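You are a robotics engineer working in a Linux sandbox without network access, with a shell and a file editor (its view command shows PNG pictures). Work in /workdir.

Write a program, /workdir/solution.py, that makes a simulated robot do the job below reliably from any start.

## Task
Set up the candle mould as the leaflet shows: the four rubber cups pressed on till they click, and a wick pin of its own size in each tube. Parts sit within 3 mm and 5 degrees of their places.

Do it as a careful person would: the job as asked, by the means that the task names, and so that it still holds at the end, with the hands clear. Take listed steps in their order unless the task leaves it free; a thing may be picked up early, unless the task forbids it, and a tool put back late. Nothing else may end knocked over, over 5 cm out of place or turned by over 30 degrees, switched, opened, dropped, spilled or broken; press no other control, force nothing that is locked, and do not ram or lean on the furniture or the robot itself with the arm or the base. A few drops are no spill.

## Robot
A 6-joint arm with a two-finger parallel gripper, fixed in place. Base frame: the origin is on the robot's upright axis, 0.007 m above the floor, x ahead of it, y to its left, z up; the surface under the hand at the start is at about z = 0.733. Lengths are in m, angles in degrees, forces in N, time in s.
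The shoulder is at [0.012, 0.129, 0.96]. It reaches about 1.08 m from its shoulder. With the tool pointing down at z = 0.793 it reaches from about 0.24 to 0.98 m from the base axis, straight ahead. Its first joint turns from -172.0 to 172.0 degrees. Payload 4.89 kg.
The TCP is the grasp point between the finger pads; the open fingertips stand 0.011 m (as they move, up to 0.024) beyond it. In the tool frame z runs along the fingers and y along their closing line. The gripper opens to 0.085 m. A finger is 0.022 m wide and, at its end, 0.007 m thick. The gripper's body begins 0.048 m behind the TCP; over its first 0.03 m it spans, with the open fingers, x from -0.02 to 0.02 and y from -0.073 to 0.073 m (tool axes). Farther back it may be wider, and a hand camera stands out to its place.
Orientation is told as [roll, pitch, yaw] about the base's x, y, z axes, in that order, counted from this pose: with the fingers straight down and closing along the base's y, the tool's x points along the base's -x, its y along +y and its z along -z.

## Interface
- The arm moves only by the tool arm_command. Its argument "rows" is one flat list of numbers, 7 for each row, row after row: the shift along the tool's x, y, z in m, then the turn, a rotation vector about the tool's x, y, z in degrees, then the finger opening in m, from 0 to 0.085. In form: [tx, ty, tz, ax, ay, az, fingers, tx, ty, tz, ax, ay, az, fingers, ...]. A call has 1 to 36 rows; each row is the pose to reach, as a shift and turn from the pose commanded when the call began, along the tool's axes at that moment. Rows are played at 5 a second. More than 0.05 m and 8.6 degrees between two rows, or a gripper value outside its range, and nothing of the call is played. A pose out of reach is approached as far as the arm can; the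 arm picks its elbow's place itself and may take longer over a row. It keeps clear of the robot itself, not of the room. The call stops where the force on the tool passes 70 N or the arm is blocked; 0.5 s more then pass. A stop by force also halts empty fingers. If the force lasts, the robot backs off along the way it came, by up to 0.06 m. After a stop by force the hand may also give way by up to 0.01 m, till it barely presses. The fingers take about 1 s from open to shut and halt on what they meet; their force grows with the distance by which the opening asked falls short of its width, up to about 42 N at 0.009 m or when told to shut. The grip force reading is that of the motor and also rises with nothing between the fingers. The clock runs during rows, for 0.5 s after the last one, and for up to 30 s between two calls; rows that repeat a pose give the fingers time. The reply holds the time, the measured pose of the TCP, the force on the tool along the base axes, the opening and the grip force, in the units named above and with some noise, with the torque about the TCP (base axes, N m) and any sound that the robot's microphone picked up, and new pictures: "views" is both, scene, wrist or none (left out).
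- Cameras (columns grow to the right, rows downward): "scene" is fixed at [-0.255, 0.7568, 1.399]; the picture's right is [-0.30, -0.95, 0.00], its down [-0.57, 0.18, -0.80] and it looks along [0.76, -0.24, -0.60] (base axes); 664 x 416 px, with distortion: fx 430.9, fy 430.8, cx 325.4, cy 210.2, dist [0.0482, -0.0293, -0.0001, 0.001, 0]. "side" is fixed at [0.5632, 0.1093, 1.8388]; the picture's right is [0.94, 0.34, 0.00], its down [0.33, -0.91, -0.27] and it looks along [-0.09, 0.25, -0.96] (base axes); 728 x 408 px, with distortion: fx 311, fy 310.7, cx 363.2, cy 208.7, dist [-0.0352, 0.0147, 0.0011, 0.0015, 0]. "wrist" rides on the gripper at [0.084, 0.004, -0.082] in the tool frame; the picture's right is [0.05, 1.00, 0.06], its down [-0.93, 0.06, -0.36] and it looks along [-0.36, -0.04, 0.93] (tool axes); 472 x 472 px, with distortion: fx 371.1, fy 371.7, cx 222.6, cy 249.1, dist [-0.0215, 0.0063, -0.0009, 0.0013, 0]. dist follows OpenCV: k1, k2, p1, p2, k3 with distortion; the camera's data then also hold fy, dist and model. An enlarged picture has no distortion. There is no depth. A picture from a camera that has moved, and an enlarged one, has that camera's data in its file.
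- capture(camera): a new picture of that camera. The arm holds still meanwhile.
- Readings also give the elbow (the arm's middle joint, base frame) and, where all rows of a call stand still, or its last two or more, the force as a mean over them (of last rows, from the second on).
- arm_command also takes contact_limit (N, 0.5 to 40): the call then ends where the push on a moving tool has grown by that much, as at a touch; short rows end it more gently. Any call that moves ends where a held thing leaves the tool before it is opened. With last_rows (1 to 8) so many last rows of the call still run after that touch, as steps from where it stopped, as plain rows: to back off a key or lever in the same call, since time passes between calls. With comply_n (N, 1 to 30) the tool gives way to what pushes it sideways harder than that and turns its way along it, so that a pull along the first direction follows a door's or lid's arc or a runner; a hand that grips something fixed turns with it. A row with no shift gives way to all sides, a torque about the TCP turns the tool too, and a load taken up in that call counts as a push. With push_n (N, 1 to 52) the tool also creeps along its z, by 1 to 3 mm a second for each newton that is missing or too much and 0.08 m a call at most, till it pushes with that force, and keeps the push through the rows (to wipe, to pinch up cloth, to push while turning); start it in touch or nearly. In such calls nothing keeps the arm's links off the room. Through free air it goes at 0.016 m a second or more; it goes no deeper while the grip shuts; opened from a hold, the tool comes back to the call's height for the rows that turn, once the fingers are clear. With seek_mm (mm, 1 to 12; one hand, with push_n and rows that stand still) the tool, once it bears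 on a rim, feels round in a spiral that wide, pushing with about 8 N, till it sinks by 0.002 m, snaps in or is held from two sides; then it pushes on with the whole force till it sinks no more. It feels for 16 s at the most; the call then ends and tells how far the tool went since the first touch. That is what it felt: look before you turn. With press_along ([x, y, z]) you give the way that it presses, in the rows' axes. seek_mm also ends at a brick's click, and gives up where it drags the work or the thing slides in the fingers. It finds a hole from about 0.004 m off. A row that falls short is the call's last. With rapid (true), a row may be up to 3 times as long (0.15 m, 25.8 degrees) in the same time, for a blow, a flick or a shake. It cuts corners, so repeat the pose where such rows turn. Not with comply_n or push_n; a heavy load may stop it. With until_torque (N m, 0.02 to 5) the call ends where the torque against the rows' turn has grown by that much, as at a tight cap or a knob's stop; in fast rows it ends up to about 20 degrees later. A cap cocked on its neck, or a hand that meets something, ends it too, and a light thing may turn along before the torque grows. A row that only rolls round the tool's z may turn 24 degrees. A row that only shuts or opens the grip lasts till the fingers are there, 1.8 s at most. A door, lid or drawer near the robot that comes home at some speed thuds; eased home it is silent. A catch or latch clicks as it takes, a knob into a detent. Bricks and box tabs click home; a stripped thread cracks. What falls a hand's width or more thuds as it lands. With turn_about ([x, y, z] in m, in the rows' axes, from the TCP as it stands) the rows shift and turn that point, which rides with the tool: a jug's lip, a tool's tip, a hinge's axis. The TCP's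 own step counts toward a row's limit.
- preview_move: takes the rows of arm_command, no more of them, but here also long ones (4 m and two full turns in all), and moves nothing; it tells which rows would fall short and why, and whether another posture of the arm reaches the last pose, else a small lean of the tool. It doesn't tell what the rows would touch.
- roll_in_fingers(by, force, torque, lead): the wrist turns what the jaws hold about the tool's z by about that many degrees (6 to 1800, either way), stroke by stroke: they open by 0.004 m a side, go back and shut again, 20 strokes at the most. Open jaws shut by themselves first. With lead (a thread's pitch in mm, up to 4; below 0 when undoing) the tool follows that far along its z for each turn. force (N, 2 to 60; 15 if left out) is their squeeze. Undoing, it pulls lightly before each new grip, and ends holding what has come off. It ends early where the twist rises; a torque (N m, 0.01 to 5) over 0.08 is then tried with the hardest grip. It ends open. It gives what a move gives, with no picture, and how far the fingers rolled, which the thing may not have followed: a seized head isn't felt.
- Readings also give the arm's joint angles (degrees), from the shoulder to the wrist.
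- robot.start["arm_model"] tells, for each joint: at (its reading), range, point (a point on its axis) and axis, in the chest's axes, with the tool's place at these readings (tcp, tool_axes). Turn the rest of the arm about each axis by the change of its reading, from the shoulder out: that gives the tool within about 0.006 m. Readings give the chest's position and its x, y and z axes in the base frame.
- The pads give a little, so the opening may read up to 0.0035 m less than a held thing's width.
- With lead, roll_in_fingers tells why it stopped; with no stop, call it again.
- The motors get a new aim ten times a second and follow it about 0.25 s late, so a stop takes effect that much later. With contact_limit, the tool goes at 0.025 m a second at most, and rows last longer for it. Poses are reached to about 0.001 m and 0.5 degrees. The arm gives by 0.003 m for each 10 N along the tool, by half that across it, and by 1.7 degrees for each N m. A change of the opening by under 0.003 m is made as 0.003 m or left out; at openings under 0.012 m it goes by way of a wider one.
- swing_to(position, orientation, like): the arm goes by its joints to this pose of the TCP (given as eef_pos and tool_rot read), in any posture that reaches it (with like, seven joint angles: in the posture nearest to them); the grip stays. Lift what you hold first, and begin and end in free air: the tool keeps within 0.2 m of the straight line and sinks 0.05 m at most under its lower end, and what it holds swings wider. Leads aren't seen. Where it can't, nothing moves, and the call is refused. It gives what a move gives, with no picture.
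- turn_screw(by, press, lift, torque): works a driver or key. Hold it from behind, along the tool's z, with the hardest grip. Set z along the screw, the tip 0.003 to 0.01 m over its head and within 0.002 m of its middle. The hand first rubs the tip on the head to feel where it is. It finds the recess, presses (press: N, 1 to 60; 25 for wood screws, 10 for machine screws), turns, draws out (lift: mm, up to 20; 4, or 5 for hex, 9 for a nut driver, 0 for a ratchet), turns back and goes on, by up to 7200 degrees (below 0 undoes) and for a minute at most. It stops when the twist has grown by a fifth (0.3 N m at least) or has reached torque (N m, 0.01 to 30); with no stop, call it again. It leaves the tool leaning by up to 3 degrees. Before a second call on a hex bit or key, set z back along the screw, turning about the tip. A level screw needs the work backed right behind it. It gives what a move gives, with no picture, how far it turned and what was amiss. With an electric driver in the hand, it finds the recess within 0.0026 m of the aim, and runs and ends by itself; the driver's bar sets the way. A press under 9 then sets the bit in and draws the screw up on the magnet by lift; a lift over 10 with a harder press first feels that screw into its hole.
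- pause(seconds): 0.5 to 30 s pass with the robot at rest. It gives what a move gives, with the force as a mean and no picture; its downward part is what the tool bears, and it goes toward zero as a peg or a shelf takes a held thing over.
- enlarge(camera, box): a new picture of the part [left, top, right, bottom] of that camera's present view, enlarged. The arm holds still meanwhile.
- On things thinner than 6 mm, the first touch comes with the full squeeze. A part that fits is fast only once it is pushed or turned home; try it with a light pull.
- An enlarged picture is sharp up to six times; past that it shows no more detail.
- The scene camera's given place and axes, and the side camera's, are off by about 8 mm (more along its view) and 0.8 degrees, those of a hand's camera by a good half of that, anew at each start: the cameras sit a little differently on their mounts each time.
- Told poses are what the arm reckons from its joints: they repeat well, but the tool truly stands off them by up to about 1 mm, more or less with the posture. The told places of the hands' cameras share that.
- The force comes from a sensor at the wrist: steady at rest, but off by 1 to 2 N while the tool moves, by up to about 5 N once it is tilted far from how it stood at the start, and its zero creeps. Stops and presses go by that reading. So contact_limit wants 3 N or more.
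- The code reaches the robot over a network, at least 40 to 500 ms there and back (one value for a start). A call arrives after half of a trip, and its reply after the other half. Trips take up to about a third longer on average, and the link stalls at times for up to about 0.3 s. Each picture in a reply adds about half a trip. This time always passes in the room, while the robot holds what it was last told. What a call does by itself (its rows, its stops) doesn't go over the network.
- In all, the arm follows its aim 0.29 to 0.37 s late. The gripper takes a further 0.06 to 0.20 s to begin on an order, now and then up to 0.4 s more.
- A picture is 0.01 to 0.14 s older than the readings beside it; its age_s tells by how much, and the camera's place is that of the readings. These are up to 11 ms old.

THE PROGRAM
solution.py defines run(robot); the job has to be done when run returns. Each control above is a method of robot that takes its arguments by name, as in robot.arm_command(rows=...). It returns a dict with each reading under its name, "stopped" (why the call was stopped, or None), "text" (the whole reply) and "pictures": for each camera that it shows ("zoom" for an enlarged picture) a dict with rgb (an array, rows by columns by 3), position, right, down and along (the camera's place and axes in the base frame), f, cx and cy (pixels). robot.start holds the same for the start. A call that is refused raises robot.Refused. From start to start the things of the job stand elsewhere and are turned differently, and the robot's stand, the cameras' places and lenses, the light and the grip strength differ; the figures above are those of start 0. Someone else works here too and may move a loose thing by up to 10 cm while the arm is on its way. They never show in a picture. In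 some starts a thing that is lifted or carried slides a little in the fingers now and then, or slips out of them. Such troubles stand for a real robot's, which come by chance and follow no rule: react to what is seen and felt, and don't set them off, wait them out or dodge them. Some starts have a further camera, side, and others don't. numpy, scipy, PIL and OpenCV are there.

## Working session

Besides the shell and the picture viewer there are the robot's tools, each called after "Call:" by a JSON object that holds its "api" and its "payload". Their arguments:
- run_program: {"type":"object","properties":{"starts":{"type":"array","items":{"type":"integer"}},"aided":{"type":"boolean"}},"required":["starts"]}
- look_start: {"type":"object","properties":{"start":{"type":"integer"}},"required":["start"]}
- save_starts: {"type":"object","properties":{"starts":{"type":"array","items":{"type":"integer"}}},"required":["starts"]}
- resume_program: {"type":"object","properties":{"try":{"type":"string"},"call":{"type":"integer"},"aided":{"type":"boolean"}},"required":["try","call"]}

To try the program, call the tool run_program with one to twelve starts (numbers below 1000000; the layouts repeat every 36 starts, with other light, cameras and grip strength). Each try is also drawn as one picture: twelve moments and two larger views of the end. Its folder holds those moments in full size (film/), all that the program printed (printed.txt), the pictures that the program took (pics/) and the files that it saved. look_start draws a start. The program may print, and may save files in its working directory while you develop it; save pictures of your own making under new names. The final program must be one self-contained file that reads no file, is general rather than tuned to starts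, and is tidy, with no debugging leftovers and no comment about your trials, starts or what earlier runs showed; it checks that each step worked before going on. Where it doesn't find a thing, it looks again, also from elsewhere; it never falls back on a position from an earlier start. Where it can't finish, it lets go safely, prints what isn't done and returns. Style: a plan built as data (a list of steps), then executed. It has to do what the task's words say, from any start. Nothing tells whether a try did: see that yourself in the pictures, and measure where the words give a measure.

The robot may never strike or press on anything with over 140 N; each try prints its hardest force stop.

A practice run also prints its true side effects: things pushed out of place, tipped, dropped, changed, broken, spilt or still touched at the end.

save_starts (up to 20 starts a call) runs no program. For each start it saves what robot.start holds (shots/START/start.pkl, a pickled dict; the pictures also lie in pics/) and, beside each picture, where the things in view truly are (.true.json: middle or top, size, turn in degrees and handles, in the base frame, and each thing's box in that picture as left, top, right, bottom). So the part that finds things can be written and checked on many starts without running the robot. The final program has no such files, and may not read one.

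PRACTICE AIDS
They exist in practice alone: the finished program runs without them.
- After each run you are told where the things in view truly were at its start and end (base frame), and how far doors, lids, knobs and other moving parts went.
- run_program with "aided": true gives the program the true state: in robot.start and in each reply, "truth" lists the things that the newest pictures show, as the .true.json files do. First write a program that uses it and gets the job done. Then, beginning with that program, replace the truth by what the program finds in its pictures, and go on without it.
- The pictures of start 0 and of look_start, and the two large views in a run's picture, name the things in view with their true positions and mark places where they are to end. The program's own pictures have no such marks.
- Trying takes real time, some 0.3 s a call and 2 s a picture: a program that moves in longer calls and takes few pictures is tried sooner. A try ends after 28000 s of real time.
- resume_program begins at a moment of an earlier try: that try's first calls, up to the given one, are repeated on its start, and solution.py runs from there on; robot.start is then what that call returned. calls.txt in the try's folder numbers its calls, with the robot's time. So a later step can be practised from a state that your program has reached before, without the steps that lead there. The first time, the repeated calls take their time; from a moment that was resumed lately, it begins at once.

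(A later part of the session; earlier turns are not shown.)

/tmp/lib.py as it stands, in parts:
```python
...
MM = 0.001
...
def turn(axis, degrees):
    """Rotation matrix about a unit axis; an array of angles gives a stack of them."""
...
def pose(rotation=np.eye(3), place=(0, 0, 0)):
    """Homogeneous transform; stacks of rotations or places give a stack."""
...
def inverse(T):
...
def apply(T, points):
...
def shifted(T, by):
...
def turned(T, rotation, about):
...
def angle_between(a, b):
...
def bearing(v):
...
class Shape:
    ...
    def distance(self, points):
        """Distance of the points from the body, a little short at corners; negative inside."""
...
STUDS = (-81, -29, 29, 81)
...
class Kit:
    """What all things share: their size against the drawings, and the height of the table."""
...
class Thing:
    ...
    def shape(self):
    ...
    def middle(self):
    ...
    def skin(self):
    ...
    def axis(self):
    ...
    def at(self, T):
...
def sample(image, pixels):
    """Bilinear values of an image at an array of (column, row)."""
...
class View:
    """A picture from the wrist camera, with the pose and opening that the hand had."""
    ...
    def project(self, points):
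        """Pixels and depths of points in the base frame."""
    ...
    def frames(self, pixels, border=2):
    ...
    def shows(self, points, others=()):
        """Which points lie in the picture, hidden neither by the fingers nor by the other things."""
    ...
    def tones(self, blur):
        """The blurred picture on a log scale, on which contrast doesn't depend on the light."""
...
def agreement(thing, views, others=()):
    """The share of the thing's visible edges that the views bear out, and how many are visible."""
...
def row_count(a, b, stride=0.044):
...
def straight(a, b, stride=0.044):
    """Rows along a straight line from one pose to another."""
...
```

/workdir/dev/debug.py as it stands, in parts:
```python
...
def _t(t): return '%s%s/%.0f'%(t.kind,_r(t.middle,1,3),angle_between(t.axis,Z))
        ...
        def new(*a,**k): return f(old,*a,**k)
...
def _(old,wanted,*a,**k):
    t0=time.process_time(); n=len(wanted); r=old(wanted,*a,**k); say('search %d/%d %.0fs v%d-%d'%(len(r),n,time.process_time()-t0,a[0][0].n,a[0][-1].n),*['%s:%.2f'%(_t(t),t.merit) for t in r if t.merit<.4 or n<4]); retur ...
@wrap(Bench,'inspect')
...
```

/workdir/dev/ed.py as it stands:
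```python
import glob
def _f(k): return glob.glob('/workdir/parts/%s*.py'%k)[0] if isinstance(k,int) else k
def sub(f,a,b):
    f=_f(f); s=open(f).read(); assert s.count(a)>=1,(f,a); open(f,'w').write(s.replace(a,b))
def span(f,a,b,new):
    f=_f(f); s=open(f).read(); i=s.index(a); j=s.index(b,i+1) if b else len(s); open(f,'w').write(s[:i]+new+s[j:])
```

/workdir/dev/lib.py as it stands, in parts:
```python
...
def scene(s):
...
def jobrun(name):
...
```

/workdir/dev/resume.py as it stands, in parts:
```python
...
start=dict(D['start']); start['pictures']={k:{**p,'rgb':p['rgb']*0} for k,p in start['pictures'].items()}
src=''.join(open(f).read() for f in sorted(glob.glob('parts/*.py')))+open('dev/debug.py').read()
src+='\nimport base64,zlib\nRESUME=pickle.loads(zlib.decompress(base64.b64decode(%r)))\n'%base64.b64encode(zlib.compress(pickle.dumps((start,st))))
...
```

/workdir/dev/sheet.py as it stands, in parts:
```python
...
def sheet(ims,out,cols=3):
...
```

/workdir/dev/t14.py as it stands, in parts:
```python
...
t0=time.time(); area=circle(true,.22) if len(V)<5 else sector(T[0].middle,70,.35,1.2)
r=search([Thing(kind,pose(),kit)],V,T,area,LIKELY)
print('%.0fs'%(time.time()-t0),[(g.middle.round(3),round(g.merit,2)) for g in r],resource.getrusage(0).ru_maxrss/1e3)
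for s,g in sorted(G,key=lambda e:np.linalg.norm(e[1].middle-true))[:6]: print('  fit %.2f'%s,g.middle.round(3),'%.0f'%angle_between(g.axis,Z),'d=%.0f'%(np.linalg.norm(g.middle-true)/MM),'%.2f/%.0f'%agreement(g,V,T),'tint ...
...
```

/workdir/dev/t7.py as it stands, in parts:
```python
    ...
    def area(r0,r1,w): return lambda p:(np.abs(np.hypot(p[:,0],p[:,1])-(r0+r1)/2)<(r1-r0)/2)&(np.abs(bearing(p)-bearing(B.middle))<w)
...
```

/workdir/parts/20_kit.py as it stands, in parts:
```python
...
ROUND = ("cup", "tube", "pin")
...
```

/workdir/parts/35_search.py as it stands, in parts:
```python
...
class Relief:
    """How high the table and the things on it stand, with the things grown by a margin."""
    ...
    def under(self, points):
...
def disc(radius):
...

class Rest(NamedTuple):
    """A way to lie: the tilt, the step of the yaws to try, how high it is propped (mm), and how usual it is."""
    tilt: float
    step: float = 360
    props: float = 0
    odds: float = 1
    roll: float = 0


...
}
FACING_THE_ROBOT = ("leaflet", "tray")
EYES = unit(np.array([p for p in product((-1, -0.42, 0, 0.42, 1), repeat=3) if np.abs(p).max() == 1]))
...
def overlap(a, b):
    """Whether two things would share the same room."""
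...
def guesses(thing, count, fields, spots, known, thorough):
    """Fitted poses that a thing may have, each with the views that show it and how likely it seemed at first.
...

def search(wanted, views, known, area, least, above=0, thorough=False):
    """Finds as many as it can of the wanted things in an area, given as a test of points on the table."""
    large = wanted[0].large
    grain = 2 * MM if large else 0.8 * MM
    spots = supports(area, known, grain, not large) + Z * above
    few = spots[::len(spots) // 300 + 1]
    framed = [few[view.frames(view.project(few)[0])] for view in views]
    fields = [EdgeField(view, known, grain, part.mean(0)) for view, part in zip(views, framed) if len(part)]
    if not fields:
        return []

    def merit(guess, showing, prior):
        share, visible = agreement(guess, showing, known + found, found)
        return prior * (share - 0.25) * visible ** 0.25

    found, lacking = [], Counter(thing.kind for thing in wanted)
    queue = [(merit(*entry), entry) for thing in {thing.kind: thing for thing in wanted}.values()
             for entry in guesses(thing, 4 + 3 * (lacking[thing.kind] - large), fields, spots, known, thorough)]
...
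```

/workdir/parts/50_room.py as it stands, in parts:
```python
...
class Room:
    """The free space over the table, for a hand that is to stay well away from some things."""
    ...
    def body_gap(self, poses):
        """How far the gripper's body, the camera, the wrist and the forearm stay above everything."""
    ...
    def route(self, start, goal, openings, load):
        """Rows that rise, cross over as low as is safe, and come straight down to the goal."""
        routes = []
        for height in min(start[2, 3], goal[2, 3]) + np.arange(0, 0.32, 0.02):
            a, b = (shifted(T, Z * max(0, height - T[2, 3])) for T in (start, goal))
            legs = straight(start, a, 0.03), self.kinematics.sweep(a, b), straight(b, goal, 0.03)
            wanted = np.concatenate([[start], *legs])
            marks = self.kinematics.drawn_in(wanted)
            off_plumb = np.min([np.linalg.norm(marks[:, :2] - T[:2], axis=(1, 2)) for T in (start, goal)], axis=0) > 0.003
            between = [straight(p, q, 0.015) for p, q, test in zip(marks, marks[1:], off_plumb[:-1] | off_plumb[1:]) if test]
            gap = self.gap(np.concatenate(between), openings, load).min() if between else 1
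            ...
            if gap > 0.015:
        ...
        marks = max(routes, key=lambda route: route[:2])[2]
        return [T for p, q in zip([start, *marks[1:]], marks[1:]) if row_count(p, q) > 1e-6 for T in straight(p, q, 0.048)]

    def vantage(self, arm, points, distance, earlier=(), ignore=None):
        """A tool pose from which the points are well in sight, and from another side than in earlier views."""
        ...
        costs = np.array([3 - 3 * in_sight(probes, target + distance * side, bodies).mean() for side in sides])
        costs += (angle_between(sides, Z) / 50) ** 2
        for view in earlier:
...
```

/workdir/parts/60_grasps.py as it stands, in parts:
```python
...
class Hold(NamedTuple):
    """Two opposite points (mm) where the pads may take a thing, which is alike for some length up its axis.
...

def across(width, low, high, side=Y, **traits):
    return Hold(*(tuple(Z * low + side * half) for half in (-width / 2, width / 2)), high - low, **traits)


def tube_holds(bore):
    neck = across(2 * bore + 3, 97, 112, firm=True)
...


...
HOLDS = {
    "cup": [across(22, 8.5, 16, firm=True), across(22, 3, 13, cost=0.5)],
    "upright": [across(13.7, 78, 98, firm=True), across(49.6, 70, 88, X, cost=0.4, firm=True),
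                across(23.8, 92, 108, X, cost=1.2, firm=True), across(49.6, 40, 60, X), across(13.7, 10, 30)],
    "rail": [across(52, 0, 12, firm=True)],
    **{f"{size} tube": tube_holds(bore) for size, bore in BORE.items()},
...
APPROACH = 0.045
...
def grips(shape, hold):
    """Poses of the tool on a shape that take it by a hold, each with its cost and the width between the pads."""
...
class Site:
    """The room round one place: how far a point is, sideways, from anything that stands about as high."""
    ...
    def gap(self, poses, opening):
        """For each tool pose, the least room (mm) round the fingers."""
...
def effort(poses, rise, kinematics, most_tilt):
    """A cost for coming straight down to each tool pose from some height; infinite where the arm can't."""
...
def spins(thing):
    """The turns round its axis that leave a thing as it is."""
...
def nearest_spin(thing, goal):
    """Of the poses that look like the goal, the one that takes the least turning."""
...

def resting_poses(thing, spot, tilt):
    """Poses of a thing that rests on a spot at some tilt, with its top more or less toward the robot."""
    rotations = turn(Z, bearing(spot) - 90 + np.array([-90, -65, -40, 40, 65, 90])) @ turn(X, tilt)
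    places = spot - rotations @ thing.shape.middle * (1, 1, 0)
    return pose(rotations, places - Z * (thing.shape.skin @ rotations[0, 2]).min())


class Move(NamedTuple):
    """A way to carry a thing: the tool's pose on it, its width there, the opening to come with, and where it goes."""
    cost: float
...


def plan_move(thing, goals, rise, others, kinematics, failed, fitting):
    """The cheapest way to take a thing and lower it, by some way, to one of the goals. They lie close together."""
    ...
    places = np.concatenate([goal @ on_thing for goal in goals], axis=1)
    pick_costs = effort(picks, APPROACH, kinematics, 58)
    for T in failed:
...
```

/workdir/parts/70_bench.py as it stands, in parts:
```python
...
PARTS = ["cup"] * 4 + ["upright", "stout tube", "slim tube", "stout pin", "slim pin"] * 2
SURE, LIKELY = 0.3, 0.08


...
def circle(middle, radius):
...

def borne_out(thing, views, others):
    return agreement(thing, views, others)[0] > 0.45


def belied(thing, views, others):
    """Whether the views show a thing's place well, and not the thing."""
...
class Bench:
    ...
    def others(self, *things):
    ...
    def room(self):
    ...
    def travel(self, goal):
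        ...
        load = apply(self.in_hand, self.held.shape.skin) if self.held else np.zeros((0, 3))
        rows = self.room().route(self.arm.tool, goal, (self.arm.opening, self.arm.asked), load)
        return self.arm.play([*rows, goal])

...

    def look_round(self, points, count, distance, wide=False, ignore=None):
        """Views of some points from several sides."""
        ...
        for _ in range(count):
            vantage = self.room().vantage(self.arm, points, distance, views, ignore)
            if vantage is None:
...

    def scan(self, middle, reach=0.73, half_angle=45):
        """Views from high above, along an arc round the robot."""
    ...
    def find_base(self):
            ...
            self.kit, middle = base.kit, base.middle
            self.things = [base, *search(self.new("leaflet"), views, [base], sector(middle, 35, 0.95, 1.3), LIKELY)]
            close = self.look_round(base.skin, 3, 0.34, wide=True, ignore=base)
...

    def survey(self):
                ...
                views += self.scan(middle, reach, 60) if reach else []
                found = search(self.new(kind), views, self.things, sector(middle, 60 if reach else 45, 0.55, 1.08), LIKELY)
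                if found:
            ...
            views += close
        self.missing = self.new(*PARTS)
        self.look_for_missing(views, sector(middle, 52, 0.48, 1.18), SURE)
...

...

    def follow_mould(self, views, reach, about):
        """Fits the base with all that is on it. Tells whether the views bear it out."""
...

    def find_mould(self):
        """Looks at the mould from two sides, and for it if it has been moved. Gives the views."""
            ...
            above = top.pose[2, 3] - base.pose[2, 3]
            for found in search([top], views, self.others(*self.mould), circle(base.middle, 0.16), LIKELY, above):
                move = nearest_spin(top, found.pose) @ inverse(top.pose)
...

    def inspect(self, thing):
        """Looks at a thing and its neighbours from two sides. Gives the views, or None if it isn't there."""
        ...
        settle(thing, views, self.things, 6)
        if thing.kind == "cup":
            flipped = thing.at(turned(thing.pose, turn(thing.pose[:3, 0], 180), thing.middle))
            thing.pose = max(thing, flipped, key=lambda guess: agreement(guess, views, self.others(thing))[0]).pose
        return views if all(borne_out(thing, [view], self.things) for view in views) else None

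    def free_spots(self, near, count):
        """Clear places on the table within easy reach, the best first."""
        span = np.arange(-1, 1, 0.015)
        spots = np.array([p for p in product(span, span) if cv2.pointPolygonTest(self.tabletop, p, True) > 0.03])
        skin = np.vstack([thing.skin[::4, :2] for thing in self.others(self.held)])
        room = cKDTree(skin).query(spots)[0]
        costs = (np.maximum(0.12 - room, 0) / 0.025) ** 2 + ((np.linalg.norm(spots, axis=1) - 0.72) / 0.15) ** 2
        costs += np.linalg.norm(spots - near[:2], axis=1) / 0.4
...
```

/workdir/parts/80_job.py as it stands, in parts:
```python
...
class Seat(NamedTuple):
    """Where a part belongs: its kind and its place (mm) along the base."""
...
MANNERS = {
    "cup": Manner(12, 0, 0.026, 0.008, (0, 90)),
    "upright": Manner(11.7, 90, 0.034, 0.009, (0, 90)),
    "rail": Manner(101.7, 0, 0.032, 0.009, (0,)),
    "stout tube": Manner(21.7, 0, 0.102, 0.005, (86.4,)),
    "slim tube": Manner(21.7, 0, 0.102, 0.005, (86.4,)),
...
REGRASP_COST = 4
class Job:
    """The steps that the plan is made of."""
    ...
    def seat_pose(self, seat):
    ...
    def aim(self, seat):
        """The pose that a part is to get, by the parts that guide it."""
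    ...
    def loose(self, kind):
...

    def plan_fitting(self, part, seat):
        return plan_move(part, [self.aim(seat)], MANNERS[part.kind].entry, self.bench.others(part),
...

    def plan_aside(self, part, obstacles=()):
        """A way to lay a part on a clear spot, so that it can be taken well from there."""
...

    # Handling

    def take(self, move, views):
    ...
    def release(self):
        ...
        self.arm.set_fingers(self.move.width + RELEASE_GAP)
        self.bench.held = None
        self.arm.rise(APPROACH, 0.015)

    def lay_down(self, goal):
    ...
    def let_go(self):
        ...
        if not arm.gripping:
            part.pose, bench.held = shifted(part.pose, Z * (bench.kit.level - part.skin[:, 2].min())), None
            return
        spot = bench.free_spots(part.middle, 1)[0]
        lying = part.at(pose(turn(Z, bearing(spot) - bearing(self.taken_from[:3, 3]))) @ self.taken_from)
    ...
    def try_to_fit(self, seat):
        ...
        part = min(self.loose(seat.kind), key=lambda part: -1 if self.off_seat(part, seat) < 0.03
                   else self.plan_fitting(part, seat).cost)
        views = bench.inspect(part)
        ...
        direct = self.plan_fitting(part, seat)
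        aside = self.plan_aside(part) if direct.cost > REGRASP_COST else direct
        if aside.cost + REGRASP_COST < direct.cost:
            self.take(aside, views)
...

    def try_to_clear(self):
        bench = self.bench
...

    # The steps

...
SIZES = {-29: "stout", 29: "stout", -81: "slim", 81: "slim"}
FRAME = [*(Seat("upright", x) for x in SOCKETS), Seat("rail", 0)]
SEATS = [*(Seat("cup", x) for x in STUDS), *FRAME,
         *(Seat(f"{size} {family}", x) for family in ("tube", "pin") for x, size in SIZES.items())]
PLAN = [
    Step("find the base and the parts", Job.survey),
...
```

```bash
cd /workdir && rm -rf runs/0*/pics/*; grep -E "search|take|SETBACK|inspect|==|STOP" runs/020_start59/out.txt | sed -n '6,7p;19,200p' | cut -c1-118 | sed -e 's/ call [0-9]*//' -e 's/v[0-9]*://g' | awk 'NR<26 || NR>56' | head -70
```

```text
  61 search 13/14 26s v0-13
 112 search 0/1 35s v0-21
 240 take cost 0.1 hold 0 tilt 0>0 open +22
 258 SETBACK dropped for the test 
 266 inspect cup[0.381 0.672 0.761]/180 [-1.8 0.6 4.7] 0.03/67! true[-7 -90 -2]/-90
 280 search 2/3 4s v41-43 cup[0.341 0.56 0.757]/1:1.40 cup[0.375 0.581 0.76]/90:0.75
 292 inspect cup[0.342 0.56 0.757]/0 [0.2 0.4 -0.4] 0.89/81 0.89/108 true[-1 1 -1]/0
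 292 take cost 0.1 hold 0 tilt 0>0 open +22
 325 inspect cup[0.59 0.518 0.77]/0 [-0.2 0 2.1] 0.91/81 0.88/107 true[-1 0 -1]/0
 340   STOP row 5: the held thing left the tool
 351 inspect cup[0.59 0.518 0.768]/0 [0.2 0.1 0.3] 0.91/81 0.90/106 true[-1 0 0]/0
 351 == fit the cup at -29 mm
 358 inspect cup[0.264 0.669 0.761]/23 [-0.4 0 0.7] 0.90/111 0.89/110 true[-1 0 -1]/-0
 358 take cost 0.2 hold 0 tilt 13>10 open +22
 384 SETBACK dropped for the test 
 392 inspect cup[0.495 0.62 0.757]/0 [1 1.7 -1.6] 0.89/83 0.89/106 true[0 0 -1]/-0
 392 take cost 0.1 hold 0 tilt 0>0 open +22
 419 inspect cup[0.603 0.564 0.77]/0 [-0.4 -0.5 1.5] 0.90/81 0.88/108 true[-1 0 -1]/0
 437 inspect cup[0.603 0.564 0.769]/0 [0.4 0.2 0.4] 0.90/81 0.89/107 true[-1 1 -1]/0
 437 == fit the cup at +29 mm
 443 inspect cup[0.495 0.654 0.76]/90 [0.1 -0.1 1.1] 0.83/62 0.84/95 true[-1 0 -1]/-0
 443 take cost 4.2 hold 0 tilt 30>60 open +22
 477 inspect cup[0.44 0.5 0.757]/0 [0 0.5 0.2] 0.90/81 0.90/108 true[-1 0 -1]/0
 477 take cost 0.1 hold 0 tilt 0>0 open +22
 506 inspect cup[0.618 0.616 0.77]/0 [-0.1 0.3 1.5] 0.90/81 0.88/107 true[-1 1 -1]/0
 998 take cost 4.2 hold 0 tilt 28>60 open +22
1035 inspect cup[0.411 0.53 0.757]/180 [0.2 0.3 -0.1] 0.79/65 0.81/92 true[-1 0 -1]/0
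1035 SETBACK the cup can't be taken where it lies 
1048 inspect cup[0.41 0.53 0.757]/178 [-0.3 -0.3 0.3] 0.79/79 0.81/94 true[0 0 -1]/2
1048 SETBACK the cup can't be taken where it lies 
1062 inspect cup[0.411 0.53 0.757]/179 [0.6 0.4 -0.3] 0.77/69 0.83/94 true[-1 0 -1]/1
1062 SETBACK the cup can't be taken where it lies 
1062 SETBACK the cup can't be taken where it lies 
```

```bash
cd /workdir && awk '$1>535 && $1<700' runs/020_start59/out.txt | cut -c1-118 | sed -e 's/ call [0-9]*//' | head -30;  awk '$1>990 && $1<1040' runs/020_start59/out.txt | cut -c1-118
```

```text
 545   lower short 0.2 
 550   held [-0.7 -0.6] -0.2 w-5.5/13N v82:0.85/100 v83:0.80/61 true[0 0 -1]/-0
 553   held [-0.2 -0.1] -0.2 w-5.5/13N v84:0.82/63 true[0 0 -2]/-0
 556   lower short 2.0 touch
 565 inspect cup[0.471 0.649 0.76]/90 [0.6 -0.2 -0.9] v85:0.85/63 v86:0.82/85 true[-1 1 -1]/0
 565 take cost 6.1 hold 0 tilt 0>0 open +22
 575   lower short -0.3 
 580   held [0.1 0.1] -0.1 w-6.1/14N v87:0.89/100 v88:0.84/57 true[-1 0 -1]/0
 582   held [0 0] -0.1 w-6.1/14N v89:0.83/57 true[-1 0 -1]/0
 585   lower short 1.0 
 594 inspect cup[0.425 0.53 0.759]/90 [0.4 0.2 -0.4] v90:0.85/63 v91:0.86/89 true[-1 0 0]/-0
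 594 take cost 6.1 hold 0 tilt 0>0 open +22
 605   lower short 0.0 
 609   held [0 0] -0.1 w-6.1/13N v92:0.74/100 v93:0.58/57 true[-1 0 -1]/-0
 616   held [-0.2 -0.2] -0.1 w-6.1/13N v94:0.62/59 true[-1 0 -2]/-0
 619   lower short 1.6 
 628 inspect cup[0.47 0.635 0.76]/90 [0.3 -0.1 -0.4] v95:0.83/65 v96:0.84/96 true[0 0 -1]/-0
 628 take cost 6.1 hold 0 tilt 0>0 open +22
 639   lower short -0.5 
 644   held [0.2 0.1] 0.1 w-6.1/15N v97:0.86/100 v98:0.79/59 true[0 0 -1]/-0
 651   held [-0.1 -0.1] -0.1 w-6.1/16N v99:0.81/57 true[0 0 -1]/-0
 654   lower short 1.5 
 663 inspect cup[0.428 0.518 0.759]/89 [2.3 2.8 -0.6] v100:0.84/88 v101:0.80/91 true[-1 0 0]/1
 663 take cost 6.1 hold 0 tilt 1>0 open +22
 676   lower short 0.1 
 680   held [0.3 0.2] -0.0 w-5.5/14N v102:0.89/100 v103:0.86/63 true[-1 0 -1]/-0
 682   held [-0.1 -0.1] -0.1 w-5.5/15N v104:0.87/61 true[-1 0 -1]/-0
 686   lower short 1.3 touch
 695 inspect cup[0.469 0.634 0.76]/90 [-0.5 -0.5 -0.2] v105:0.84/64 v106:0.82/89 true[-1 1 -1]/0
 695 take cost 6.1 hold 0 tilt 0>0 open +22
 998 inspect cup[0.472 0.639 0.76]/88 [-0.4 -0.1 0.7] v150:0.88/89 v151:0.85/89 true[-1 0 -1]/4
 998 take cost 4.2 hold 0 tilt 28>60 open +22 call 553
1009   lower short -0.0 
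1013   held [0.1 0.1] 0.0 w-5.2/15N v152:0.73/109 v153:0.64/76 true[-1 0 -1]/4
1022   held [-0.1 -0.1] -0.2 w-5.2/15N v154:0.57/75 true[0 0 -1]/179
1025   lower short 1.4 
1035 inspect cup[0.411 0.53 0.757]/180 [0.2 0.3 -0.1] v155:0.79/65 v156:0.81/92 true[-1 0 -1]/0
1035 SETBACK the cup can't be taken where it lies  call 569
```

```bash
cd /workdir && cat >> dev/lib.py <<'E'
def fakejob(D,st):
    class R: start=D['start']; Refused=KeyError
    job=Job(R); b=job.bench; job.arm.mount.fix=st['fix']; b.kit=Kit(*st['kit']); b.things=[Thing(k,P,b.kit) for k,P in st['things']]
    b.mould=[b.things[i] for i in st['mould']]; b.missing=b.new(*st['missing']); b.tabletop=st['tabletop']; job.fitted={Seat(*s):b.things[i] for s,i in st['fitted'].items()}
    return job
def mv(m): return '%.1f/h%d/%.0f>%.0f/o%.0f/to%.0f'%(m.cost,HOLDS[m.thing.kind].index(m.hold),angle_between((m.thing.pose@m.grip)[:3,2],-Z),angle_between((m.goal@m.grip)[:3,2],-Z),(m.opening-m.width)/MM,angle_between(m.goal[:3,2],Z)) if m.thing else 'NONE'
E
cat > dev/t16.py <<'E'
exec(open('dev/lib.py').read())
D=jobrun('020_start59'); job=fakejob(D,D['shots'][87]['state']); B=job.bench; K=job.arm.kinematics
cup=job.loose('cup')[0]; print(cup.middle,cup.axis,B.kit.level,cup.skin[:,2].min(),mv(job.plan_aside(cup)))
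spot=B.free_spots(cup.middle,1)[0]; G=resting_poses(cup,spot,0)[0]; O=B.others(cup); room=Room(B.things,K); S1=Site(B.things,cup.middle); S2=Site(O,spot)
for T,c,w,h in grips(cup.shape,HOLDS['cup'][0]):
    b=np.degrees(np.arctan2(T[0,2],-T[2,2]))
    if 25<abs(b)<75 and c<2:
        P=cup.pose@spins(cup)@T; Q=G@spins(cup)@T; e=effort(P,.045,K,58); i=e.argmin(); f=effort(Q,.045,K,75); j=f.argmin()
        print('%.0f c%.1f'%(b,c),'pick %.1f gap %.1f body %.0f'%(e[i],S1.gap(P[[i]],w+.02)[0],room.body_gap(P[[i]])[0]/MM),'place %.1f gap %.1f body %.0f'%(f[j],S2.gap(Q[[j]],w)[0],room.body_gap(Q[[j]])[0]/MM))
E
python dev/t16.py | awk '{k=$1; n[k]++; if(n[k]<=4) print}'
```

```text
[0.47094216 0.64944827 0.75963868] [-0.80605928  0.59180276  0.0061591 ] 0.7493064003601695 0.7493740963261922 6.1/h0/0>0/o22/to90
-30 c0.1 pick inf gap -0.5 body -137 place 0.5 gap -0.5 body 64
-30 c0.2 pick inf gap -0.5 body -134 place 0.5 gap -0.5 body 62
-30 c0.2 pick inf gap -0.5 body -139 place 0.5 gap -0.5 body 65
-30 c0.3 pick inf gap -0.5 body -139 place 0.5 gap -0.5 body 66
-40 c0.1 pick 1.4 gap -0.5 body -117 place 0.9 gap -0.5 body 54
-40 c0.2 pick 1.4 gap -0.5 body -113 place 0.9 gap -0.5 body 52
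-40 c0.2 pick 1.4 gap -0.5 body -120 place 0.9 gap -0.5 body 56
-40 c0.4 pick 1.4 gap -0.5 body -121 place 0.9 gap 6.0 body 59
-50 c0.1 pick 0.9 gap -0.5 body -92 place 1.4 gap -0.5 body 35
-50 c0.2 pick 0.9 gap -0.5 body -94 place 1.4 gap -0.5 body 37
-50 c0.2 pick 0.9 gap -0.5 body -89 place 1.4 gap -0.5 body 33
-50 c0.3 pick 0.9 gap -0.5 body -94 place 1.4 gap 6.0 body 40
-60 c0.1 pick 0.5 gap -0.5 body -65 place 2.0 gap -0.5 body -12
-60 c0.2 pick 0.5 gap 6.0 body -56 place 2.0 gap -0.5 body -15
-60 c0.2 pick 0.5 gap -0.5 body -68 place 2.0 gap -0.5 body -10
-60 c0.4 pick 0.5 gap -0.5 body -68 place 2.0 gap 6.0 body -7
-70 c0.1 pick 0.2 gap 6.0 body -24 place 2.8 gap -0.5 body -62
-70 c0.2 pick 0.2 gap 6.0 body -23 place 2.8 gap -0.5 body -65
-70 c0.2 pick 0.2 gap -0.5 body -32 place 2.8 gap -0.5 body -59
-70 c0.4 pick 0.2 gap 6.0 body -31 place 2.8 gap 6.0 body -57
70 c0.1 pick 0.2 gap 6.0 body 62 place 2.8 gap -0.5 body -80
70 c0.2 pick 0.2 gap 6.0 body 63 place 2.8 gap -0.5 body -83
70 c0.2 pick 0.2 gap -0.5 body 64 place 2.8 gap -0.5 body -77
70 c0.4 pick 0.2 gap 6.0 body 65 place 2.8 gap 6.0 body -75
60 c0.1 pick 0.5 gap -0.5 body 56 place 2.0 gap -0.5 body -30
60 c0.2 pick 0.5 gap 6.0 body 57 place 2.0 gap -0.5 body -33
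60 c0.2 pick 0.5 gap -0.5 body 54 place 2.0 gap -0.5 body -28
60 c0.4 pick 0.5 gap -0.5 body 55 place 2.0 gap 6.0 body -25
50 c0.1 pick 0.9 gap -0.5 body -6 place 1.4 gap -0.5 body -7
50 c0.2 pick 0.9 gap -0.5 body -16 place 1.4 gap -0.5 body -4
50 c0.2 pick 0.9 gap -0.5 body -4 place 1.4 gap -0.5 body -9
50 c0.3 pick 0.9 gap -0.5 body -24 place 1.4 gap 6.0 body -1
40 c0.1 pick 1.4 gap -0.5 body -49 place 0.9 gap -0.5 body -1
40 c0.2 pick 1.4 gap -0.5 body -56 place 0.9 gap -0.5 body 0
40 c0.2 pick 1.4 gap -0.5 body -46 place 0.9 gap -0.5 body -3
40 c0.4 pick 1.4 gap -0.5 body -58 place 0.9 gap 6.0 body 2
30 c0.1 pick inf gap -0.5 body -298 place 0.5 gap -0.5 body 22
30 c0.2 pick inf gap -0.5 body -295 place 0.5 gap -0.5 body 23
30 c0.2 pick inf gap -0.5 body -301 place 0.5 gap -0.5 body 20
30 c0.3 pick inf gap -0.5 body -300 place 0.5 gap -0.5 body 24
```

```bash
cd /workdir && cat > /tmp/e6.py <<'E'
exec(open('dev/ed.py').read())
sub(35,'''class Rest(''','''def table_outline(views, known):
    """The outline of what the views show of the table's top, which has one tint."""
    span = np.arange(-1.4, 1.4, 0.01)
    ground = np.stack([*np.meshgrid(span, span), np.full((len(span),) * 2, known[0].kit.level)], axis=-1)
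    tints = np.full((len(views), *ground.shape[:2], 2), np.nan, np.float32)
    for view, tint in zip(views, tints):
        pixels = view.project(ground)[0]
        seen = view.frames(pixels)
        seen[seen] = view.shows(ground[seen], known)
        tint[seen] = np.diff(np.log(view.tones(3, pixels[seen])), axis=-1)
    between = cv2.convexHull(np.float32(np.vstack([thing.skin[:, :2] for thing in known])))
    sure = cv2.fillConvexPoly(np.zeros(ground.shape[:2], np.uint8), np.int32((between - span[0]) / 0.01), 1)
    alike = np.linalg.norm(tints - np.nanmedian(tints[:, sure > 0], axis=(0, 1)), axis=-1) < 0.16
    top = cv2.morphologyEx(np.uint8(2 * alike.sum(0) > np.isfinite(tints[..., 0]).sum(0)) | sure, cv2.MORPH_OPEN, disc(2))
    patches = cv2.connectedComponents(top)[1]
    return cv2.convexHull(np.float32(ground[patches == np.median(patches[sure > 0])][:, :2]))


class Rest(''')
E
python /tmp/e6.py; cat > dev/t17.py <<'E'
exec(open('dev/lib.py').read())
ims=[]
for s in [1,4,21,36,38,39,41,42,43,44,45,46,47,48,49,50,51]:
    st,V,T=scene(s); V=[v for n,v in V]; L=[t for t in T if t.large]; t0=time.time(); H=table_outline(V,L)[:,0]; dt=time.time()-t0
    R=turn(Z,bearing(T[0].middle)-90); n=250; k=1.9/n
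    g=np.stack([*np.meshgrid((np.arange(n)-n/2)*k,1.45-np.arange(160)*k),np.full((160,n),T[0].kit.level)],-1)@R.T
    im=np.zeros((160,n,3),np.uint8)
    for v in V[:7][::-1]+V[7:]:
        p=v.project(g)[0]; m=v.frames(p); m[m]=v.shows(g[m]); im[m]=sample(v.rgb,p[m])[:,::-1]
    px=lambda P:np.int32(np.column_stack([(P@R[:2,:2])[:,0]/k+n/2,(1.45-(P@R[:2,:2])[:,1])/k]))
    cv2.polylines(im,[px(H)],True,(0,255,255)); ims.append(im); cv2.putText(im,str(s),(4,14),0,.5,(0,0,255))
    print(s,'%.1fs'%dt,'%.0f'%(min(cv2.pointPolygonTest(H,tuple(t.middle[:2]),True) for t in T)/MM),end='; ')
sheet(ims,'v/x.png',6)
E
python dev/t17.py
```

```text
1 0.3s 34; 4 0.3s 34; 21 0.3s 27; 36 0.2s 50; 38 0.3s 53; 39 0.3s 14; 41 0.3s 50; 42 0.2s 69; 43 0.2s 48; 44 0.3s 13; 45 0.2s 54; 46 0.3s 27; 47 0.3s 62; 48 0.2s 33; 49 0.3s 54; 50 0.6s 45; 51 0.5s -24; 
```

View /workdir/v/x.png

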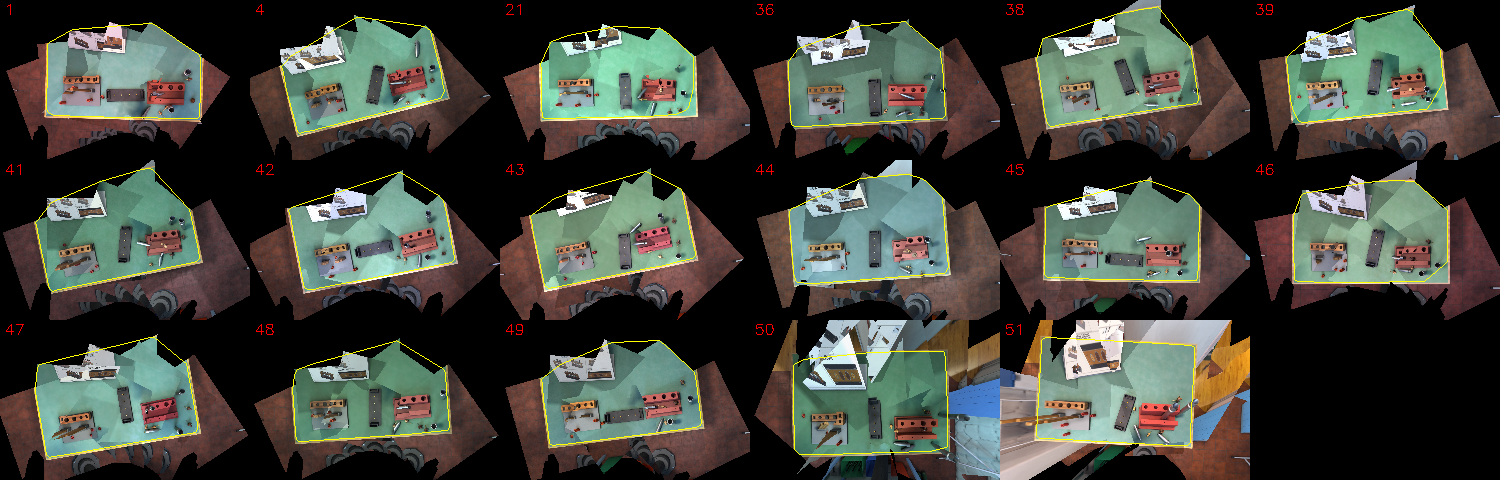

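```bash
cd /workdir && cat > /tmp/e7.py <<'E'
exec(open('dev/ed.py').read())
sub(35,'''    """Finds as many as it can of the wanted things in an area, given as a test of points on the table."""''','''    """Finds what it can of the wanted things in an area, given as a test of points. Gives each with its merit."""''')
sub(35,'def search(wanted, views, known, area, least, above=0, thorough=False):','def search(wanted, views, known, area, above=0, thorough=False):')
span(35,'    if not fields:\n',None,'''    found, lacking = {}, Counter(thing.kind for thing in wanted)
    if not fields:
        return found

    def merit(guess, showing, prior):
        share, visible = agreement(guess, showing, [*known, *found], found)
        return prior * (share - 0.25) * visible ** 0.25

    queue = [(merit(*entry), entry) for thing in {thing.kind: thing for thing in wanted}.values()
             for entry in guesses(thing, 4 + 3 * (lacking[thing.kind] - large), fields, spots, known, thorough)]
    while queue:
        queue.sort(key=lambda item: item[0])
        stale, entry = queue.pop()
        guess = entry[0]
        crowded = any(overlap(guess, other) for other in [*known, *found] if not other.large)
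        if stale > LIKELY and lacking[guess.kind] and not crowded:
            fresh = merit(*entry)
            if fresh > 0.97 * stale:
                found[guess] = fresh
                lacking[guess.kind] -= 1
            else:
                queue.append((fresh, entry))
    return found


''')
sub(35,'FACING_THE_ROBOT = (','SURE, LIKELY = 0.45, 0.08\nFACING_THE_ROBOT = (')
sub(70,'SURE, LIKELY = 0.3, 0.08\n','')
sub(70,'''def borne_out(''','''def rectangle_round(outline):
    middle, size, angle = cv2.minAreaRect(outline)
    return lambda points: np.all(np.abs((points[:, :2] - middle) @ turn(Z, angle)[:2, :2]) < np.divide(size, 2), axis=1)


def borne_out(''')
sub(70,', 0.95, 1.3), LIKELY)',', 0.95, 1.3))')
sub(70,', 0.55, 1.08), LIKELY)',', 0.55, 1.08))')
sub(70,'0.16), LIKELY, above)','0.16), above)')
span(70,'        self.missing = self.new(*PARTS)','    def follow_mould','''        self.tabletop, self.missing = table_outline(views, self.things), self.new(*PARTS)
        self.look_for_missing(views)
        if self.missing:
            self.look_everywhere()

    def miss(self, thing):
        self.things.remove(thing)
        self.missing.append(thing)

    def look_for_missing(self, views, area=circle(np.zeros(3), 1.2)):
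        """Takes in the missing things that the views show. A doubtful find is first looked at closely."""
        ruled_out = []

        def worth_searching(points):
            return np.all([area(points), rectangle_round(self.tabletop)(points), *(~at(points) for at in ruled_out)], 0)

        for large in (True, False):
            for _ in range(3):
                wanted = [thing for thing in self.missing if thing.large == large]
                found = search(wanted, views, self.things, worth_searching, thorough=len(wanted) < 4) if wanted else {}
                self.things += found
                for thing in found:
                    self.missing.remove(next(other for other in self.missing if other.kind == thing.kind))
                false = [thing for thing, merit in found.items() if merit < SURE and not self.inspect(thing)]
                for thing in false:
                    self.miss(thing)
                    ruled_out.append(circle(thing.middle, 0.02))
                if not false:
                    break

    def lose(self, thing):
        """Looks round the last known place of a thing that isn't there, for it and for what else has gone."""
        self.miss(thing)
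        place = np.r_[thing.middle[:2], self.kit.level + 0.02]
        views = self.look_round(place + 0.08 * turn(Z, np.arange(0, 360, 30)) @ X, 3, 0.42, wide=True)
        gone = [other for other in self.things if belied(other, views, self.things)]
        for other in gone:
            if other not in self.mould and other.kind != "leaflet":
                self.miss(other)
        if self.mould[0] in gone:
            self.find_mould()
        self.look_for_missing(views, circle(place, 0.3 if gone else 0.22))

    def look_everywhere(self):
        """Looks over the whole table, then closely round each large thing, till nothing is missing."""
        middle = self.mould[0].middle
        self.look_for_missing(self.scan(middle, 0.78, 45) + self.scan(middle, 0.6, 53))
        for thing in [thing for thing in self.things if thing.kind in ("rack", "base", "tray")]:
            if self.missing:
                self.look_for_missing(self.look_round(thing.skin, 4, 0.36, wide=True, ignore=thing))

''')
sub(70,'''        rows = self.room().route(self.arm.tool, goal, (self.arm.opening, self.arm.asked), load)
''','''        rows = self.room().route(self.arm.tool, goal, (self.arm.opening, self.arm.asked), load)
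''')
sub(50,'''        return [T for p, q in zip([start, *marks[1:]], marks[1:]) if row_count(p, q) > 1e-6 for T in straight(p, q, 0.048)]''','''        steps = [(p, q) for p, q in zip([start, *marks[1:]], marks[1:]) if row_count(p, q) > 1e-6]
        return [T for p, q in steps for T in straight(p, q, 0.016 if len(load) else 0.048)]''')
sub(50,'''come straight down to the goal."""''','''come down to the goal; with a load, slowly."""''')
sub(50,'earlier=(), ignore=None):','earlier, ignore, best_side):')
sub(50,'costs += (angle_between(sides, Z) / 50) ** 2','costs += (angle_between(sides, best_side) / (50 if best_side is Z else 20)) ** 2')
sub(70,'wide=False, ignore=None):','wide=False, ignore=None, best_side=Z):')
sub(70,'distance, views, ignore)','distance, views, ignore, best_side)')
span(70,'        if thing.kind == "cup":\n            flipped','    def free_spots','''        if thing.kind == "cup":
            self.find_mouth(thing, views)
        return views if all(borne_out(thing, [view], self.things) for view in views) else None

    def find_mouth(self, cup, views):
        """Settles which end of a cup is its mouth; at a cup that lies, it looks toward both ends."""
        if abs(cup.axis[2]) < 0.7 and borne_out(cup, views, self.things):
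            views = [self.look_round(cup.skin, 1, 0.22, ignore=cup, best_side=Z + end * cup.axis)[0] for end in (-1, 1)]
        flipped = cup.at(turned(cup.pose, turn(cup.pose[:3, 0], 180), cup.middle))
        cup.pose = max(cup, flipped, key=lambda guess: agreement(guess, views, self.others(cup))[0]).pose

''')
span(70,'    def free_spots',None,'''    def free_spots(self, thing, count):
        """Clear places for a thing, within easy reach and well away from the table's edge, the best first."""
        spots = np.array(list(product(np.arange(-1, 1, 0.015), repeat=2)))
        inside = np.array([cv2.pointPolygonTest(self.tabletop, spot, True) for spot in spots])
        spots, inside = spots[inside > 0.05], inside[inside > 0.05]
        room = cKDTree(np.vstack([other.skin[::4, :2] for other in self.others(thing)])).query(spots)[0]
        costs = (np.maximum(0.12 - room, 0) / 0.025) ** 2 + (np.maximum(0.14 - inside, 0) / 0.04) ** 2
        costs += ((np.linalg.norm(spots, axis=1) - 0.72) / 0.13) ** 2
        costs += np.linalg.norm(spots - thing.middle[:2], axis=1) / 0.4
        chosen = []
        for _ in range(count):
            chosen.append(np.r_[spots[costs.argmin()], self.kit.level])
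            costs[np.linalg.norm(spots - chosen[-1][:2], axis=1) < 0.12] = np.inf
        return chosen


''')
sub(60,'kinematics, 58)','kinematics, 64)')
sub(60,'across(22, 3, 13, cost=0.5)]','across(22, 4, 12, cost=0.3), across(22, 0, 7.5, cost=0.3)]')
span(60,'def resting_poses','class Move','''def resting_poses(thing, spot, tilt):
    """Poses of a thing that rests on a spot at some tilt, turned this way and that."""
    yaws = [0] if thing.family in ROUND and tilt % 180 == 0 else [-130, -90, -65, -40, 0, 40, 65, 90, 130, 180]
    rotations = turn(Z, bearing(spot) - 90 + np.array(yaws)) @ turn(X, tilt)
    places = spot - rotations @ thing.shape.middle * (1, 1, 0)
    return list(pose(rotations, places - Z * (thing.shape.skin @ rotations[0, 2]).min()))


''')
sub(80,'0.008, (0, 90)),','0.008, (0, 90, 180)),')
span(80,'    def plan_fitting','    # Handling','''    def plan_fitting(self, part, seat, others):
        return plan_move(part, [self.aim(seat)], MANNERS[part.kind].entry, others, self.arm.kinematics,
                         self.failed_picks, fitting=True)

    def plan_aside(self, part, seat, others, spots, rests):
        """A way to put a part down on one of the spots, with the cost of getting it from there to its seat."""
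        best = Move(np.inf)
        for (rank, tilt), spot in product(enumerate(rests), spots):
            goals = resting_poses(part, spot, tilt)
            while goals and best.cost > (2.5 + 2 * rank) * REGRASP_COST:
                move = plan_move(part, goals, APPROACH, others, self.arm.kinematics, self.failed_picks, fitting=False)
                if move.cost + (rank + 1) * REGRASP_COST + 2 >= best.cost:
                    break
                laid = part.at(move.goal)
                onward = self.plan_fitting(laid, seat, others).cost
                if onward == np.inf:
                    onward = self.plan_aside(laid, seat, others, [spot], rests[:rank]).cost
                best = min(best, move._replace(cost=move.cost + REGRASP_COST + onward), key=lambda move: move.cost)
                goals.pop(np.argmin([np.linalg.norm(nearest_spin(laid, goal) - laid.pose) for goal in goals]))
        return best

    def plan_detour(self, part, seat, obstacles=()):
        return self.plan_aside(part, seat, [*self.bench.others(part), *obstacles], self.bench.free_spots(part, 4),
                               MANNERS[part.kind].rests)

''')
sub(80,'bench.free_spots(part.middle, 1)','bench.free_spots(part, 1)')
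sub(80,'''            part.pose, bench.held = shifted(part.pose, Z * (bench.kit.level - part.skin[:, 2].min())), None
''','''            bench.held = None
            bench.lose(part)
''')
sub(80,'self.plan_fitting(part, seat)','self.plan_fitting(part, seat, bench.others(part))')
sub(80,'aside = self.plan_aside(part) if','aside = self.plan_detour(part, seat) if')
sub(80,'direct.cost > REGRASP_COST else','direct.cost > 1.5 * REGRASP_COST else')
sub(80,'if aside.cost + REGRASP_COST < direct.cost:','if aside.cost < direct.cost:')
span(80,'    def try_to_clear','    # The steps','''    def hinders(self, part, seat):
        """Whether a part lies on or against the base, or so near that the frame would keep the hand from it."""
        base = self.bench.mould[0]
        gap = base.shape.distance(apply(inverse(base.pose), part.skin) * (1, 1, 0)).min()
        if not 0.004 < gap < 0.08:
            return gap < 0.08
        ahead = [Thing(later.kind, self.seat_pose(later), part.kit) for later in FRAME]
        if self.plan_fitting(part, seat, self.bench.others(part) + ahead).cost < 1.5 * REGRASP_COST:
            return False
        return self.plan_detour(part, seat, ahead).cost > self.plan_detour(part, seat).cost + 3

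    def try_to_clear(self):
        bench = self.bench
        seats = {seat.kind: seat for seat in FILLING}
        for part in [part for kind in seats for part in self.loose(kind)]:
            if self.hinders(part, seats[part.kind]):
                views = bench.inspect(part)
                if not views:
                    bench.lose(part)
                    return False
                move = self.plan_detour(part, seats[part.kind])
                if move.thing:
                    self.take(move, views)
                    self.lay_down(move.goal)
                    return False
        return True

''')
span(80,'SEATS = [','PLAN = [','''FILLING = [Seat(f"{size} {family}", x) for family in ("tube", "pin") for x, size in SIZES.items()]
SEATS = [*(Seat("cup", x) for x in STUDS), *FRAME, *FILLING]
''')
sub('dev/debug.py',"'%s:%.2f'%(_t(t),t.merit) for t in r if t.merit<.4 or n<4","'%s:%.2f'%(_t(t),m) for t,m in r.items() if m<SURE or n<4")
sub('dev/t14.py','area,LIKELY)','area,thorough=True)'); sub('dev/t14.py','round(g.merit,2)','round(r[g],2)')
E
python /tmp/e7.py; cat > dev/t18.py <<'E'
# offline: play the plans through, on surveyed scenes; optional random falls
exec(open('dev/lib.py').read())
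rng=np.random.default_rng(1)
def load_job(s):
    if s.isdigit() and int(s)<52:
        st,V,T=scene(s)
        class R: start=st; Refused=KeyError
        job=Job(R); b=job.bench; b.kit=T[0].kit; b.things=T; b.mould=[T[0]]; V=[v for n,v in V]
    else:
        D=jobrun(s); job=fakejob(D,D['states'][1][1]); b=job.bench; V=[]
        for d in D['shots'][:14]:
            v=View.__new__(View); v.__dict__.update(d,rgb=cv2.imdecode(d['jpg'],1),mount=job.arm.mount,_tones={}); V.append(v)
    b.tabletop=table_outline(V,[t for t in b.things if t.large]); return job
if __name__=='__main__':
  for s in sys.argv[1].split(','):
    job=load_job(s); b=job.bench; out=[]; t0=time.time(); seats={q.kind:q for q in FILLING}; FALL=eval(sys.argv[2]) if len(sys.argv)>2 else {}
    for _ in range(0 if FALL else 2):
      for p in [p for k in seats for p in job.loose(k)]:
        if job.hinders(p,seats[p.kind]):
            m=job.plan_detour(p,seats[p.kind]); out.append('clear %s %s;'%(p.kind,mv(m)))
            if m.thing: p.pose=m.goal
    for seat in SEATS[:7 if FALL else 99]:
        if not job.loose(seat.kind): continue
        p=min(job.loose(seat.kind),key=lambda p:job.plan_fitting(p,seat,b.others(p)).cost); txt=[]; worst=0
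        if seat.kind in FALL:
            for _ in range(500):
                u=rng.uniform(); spot=np.r_[(p.middle*u+b.mould[0].middle*(1-u))[:2]+rng.normal(0,.06,2),b.kit.level]
                q=p.at(turned(resting_poses(p,spot,rng.choice(FALL[seat.kind]))[0],turn(Z,rng.uniform(0,360)),spot))
                h=Relief(b.others(p),b.kit.level,.002).under(q.skin)
                if np.ptp(h)<.001 and cv2.pointPolygonTest(b.tabletop,tuple(spot[:2]),True)>.03: p.pose=shifted(q.pose,Z*(h[0]-b.kit.level)); break
        for hop in range(5):
            d=job.plan_fitting(p,seat,b.others(p)); a=job.plan_detour(p,seat) if d.cost>1.5*REGRASP_COST else d; m=a if a.cost<d.cost else d
            txt.append('[%.0f]'%angle_between(p.axis,Z)+mv(m)); worst=max(worst,m.cost)
            if m is d: break
            p.pose=m.goal
        if worst>10 or len(txt)>2: out.append(seat.kind+' '+' '.join(txt)+';')
        p.pose=job.seat_pose(seat); job.fitted[seat]=p; b.mould.append(p)
    print(s,'%.0fs'%(time.time()-t0),*out,flush=True)
E
(timeout 560 python dev/t18.py 1,4,21,36,58 "dict(cup=(90,90,180),upright=(90,))" > /tmp/a.txt 2>&1 &  timeout 560 python dev/t18.py 1,4,38,46,49,52,53,59,60,61 > /tmp/b.txt 2>&1; wait); cat /tmp/a.txt /tmp/b.txt
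```

```text
1 137s cup [180]16.9/h2/60>30/o14/to90 [90]8.3/h0/30>60/o22/to0 [0]0.1/h0/0>0/o14/to0; cup [180]16.0/h2/30>60/o22/to90 [90]8.3/h0/30>60/o22/to0 [0]0.1/h0/0>0/o14/to0; cup [90]12.5/h0/10>10/o22/to90 [90]8.3/h0/30>60/o22/to0 [0]0.1/h0/0>0/o14/to0; upright [90]NONE; upright [90]NONE;
4 118s cup [180]16.9/h2/60>30/o14/to90 [90]8.3/h0/30>60/o14/to0 [0]0.1/h0/0>0/o14/to0; cup [180]16.9/h2/60>30/o14/to90 [90]8.3/h0/30>60/o14/to0 [0]0.1/h0/0>0/o14/to0; cup [180]16.9/h2/60>30/o14/to90 [90]8.3/h0/30>60/o22/to0 [0]0.1/h0/0>0/o14/to0; upright [90]NONE; upright [90]NONE;
1 35s clear slim tube 9.9/h5/14>10/o10/to86;
4 423s stout tube [86]10.3/h4/34>34/o22/to86 [86]3.2/h0/46>40/o22/to0; slim tube [86]13.0/h5/14>10/o10/to86 [86]3.4/h0/46>40/o22/to0; slim pin [109]12.0/h3/6>47/o32/to75 [75]2.4/h0/25>50/o32/to0;
```

```bash
cd /workdir && cat > /tmp/e8.py <<'E'
exec(open('dev/ed.py').read())
span(60,'def across(','def tube_holds','''def across(width, low, high, side=Y, off_axis=0, **traits):
    middle = Z * low + np.cross(Z, side) * off_axis
    return Hold(tuple(middle - side * width / 2), tuple(middle + side * width / 2), high - low, **traits)


def upright_holds():
    faces = [across(13.7, 78, 98, firm=True), across(13.7, 10, 30)]
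    edges = [across(width, low, low + 12, X, off_axis, cost=cost, firm=low > 60) for off_axis in (-4, 4)
             for width, low, cost in ((49.6, 72, 0.6), (23.8, 94, 1.4), (49.6, 44, 0.4), (49.6, 12, 1.4))]
    return faces + edges


''')
span(60,'    "upright": [across','    "rail"','    "upright": upright_holds(),\n')
sub(60,'''[across(52, 0, 12, firm=True)],''','''[across(52, 0, 12, off_axis=x, cost=abs(x) / 20, firm=abs(x) < 40) for x in (0, -30, 30, -55, 55)],''')
sub(80,'''        best = Move(np.inf)
        for (rank''','''        best, good_enough = Move(np.inf), 2 * REGRASP_COST
        for (rank''')
sub(80,'''best.cost > (2.5 + 2 * rank) * REGRASP_COST:
''','''best.cost > good_enough + 1.5 * rank * REGRASP_COST:
''')
sub(80,'''                goals.pop(''','''                good_enough += best.cost < np.inf
                goals.pop(''')
E
python /tmp/e8.py; (timeout 280 python -m cProfile -o /tmp/p.prof dev/t18.py 4 > /tmp/b.txt 2>&1 & timeout 280 python dev/t18.py 21,1 "dict(cup=(90,90,180),upright=(90,))"; wait); cat /tmp/b.txt; python -c "
import pstats; pstats.Stats('/tmp/p.prof').sort_stats('cumtime').print_stats(22)" | grep -E "parts|ncalls" | sed 's#/workdir/parts/##'
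```

```text
4 104s stout tube [86]10.9/h4/34>34/o22/to86 [86]3.2/h0/46>40/o22/to0; slim tube [86]13.0/h5/14>10/o10/to86 [86]3.4/h0/46>40/o22/to0; slim pin [109]12.0/h3/6>47/o32/to75 [75]2.4/h0/25>50/o32/to0;
   ncalls  tottime  percall  cumtime  percall filename:lineno(function)
      120    1.943    0.016  103.899    0.866 60_grasps.py:146(plan_move)
        9    0.000    0.000   81.550    9.061 80_job.py:99(plan_detour)
     11/9    0.048    0.004   81.327    9.036 80_job.py:81(plan_aside)
       16    0.000    0.000   48.645    3.040 80_job.py:297(hinders)
       84    0.079    0.001   34.773    0.414 80_job.py:77(plan_fitting)
      360    3.860    0.011   33.740    0.094 60_grasps.py:86(__init__)
    30288   10.886    0.000   27.763    0.001 40_arm.py:21(solve)
      240    0.132    0.001   24.735    0.103 60_grasps.py:106(effort)
    31734   13.421    0.000   20.127    0.001 60_grasps.py:95(gap)
      480    0.407    0.001   13.872    0.029 40_arm.py:40(reaches)
    29568    0.229    0.000   12.475    0.000 50_room.py:11(body_gap)
       31    0.984    0.032    8.617    0.278 60_grasps.py:55(grips)
      600    0.439    0.001    7.623    0.013 35_search.py:6(__init__)
```

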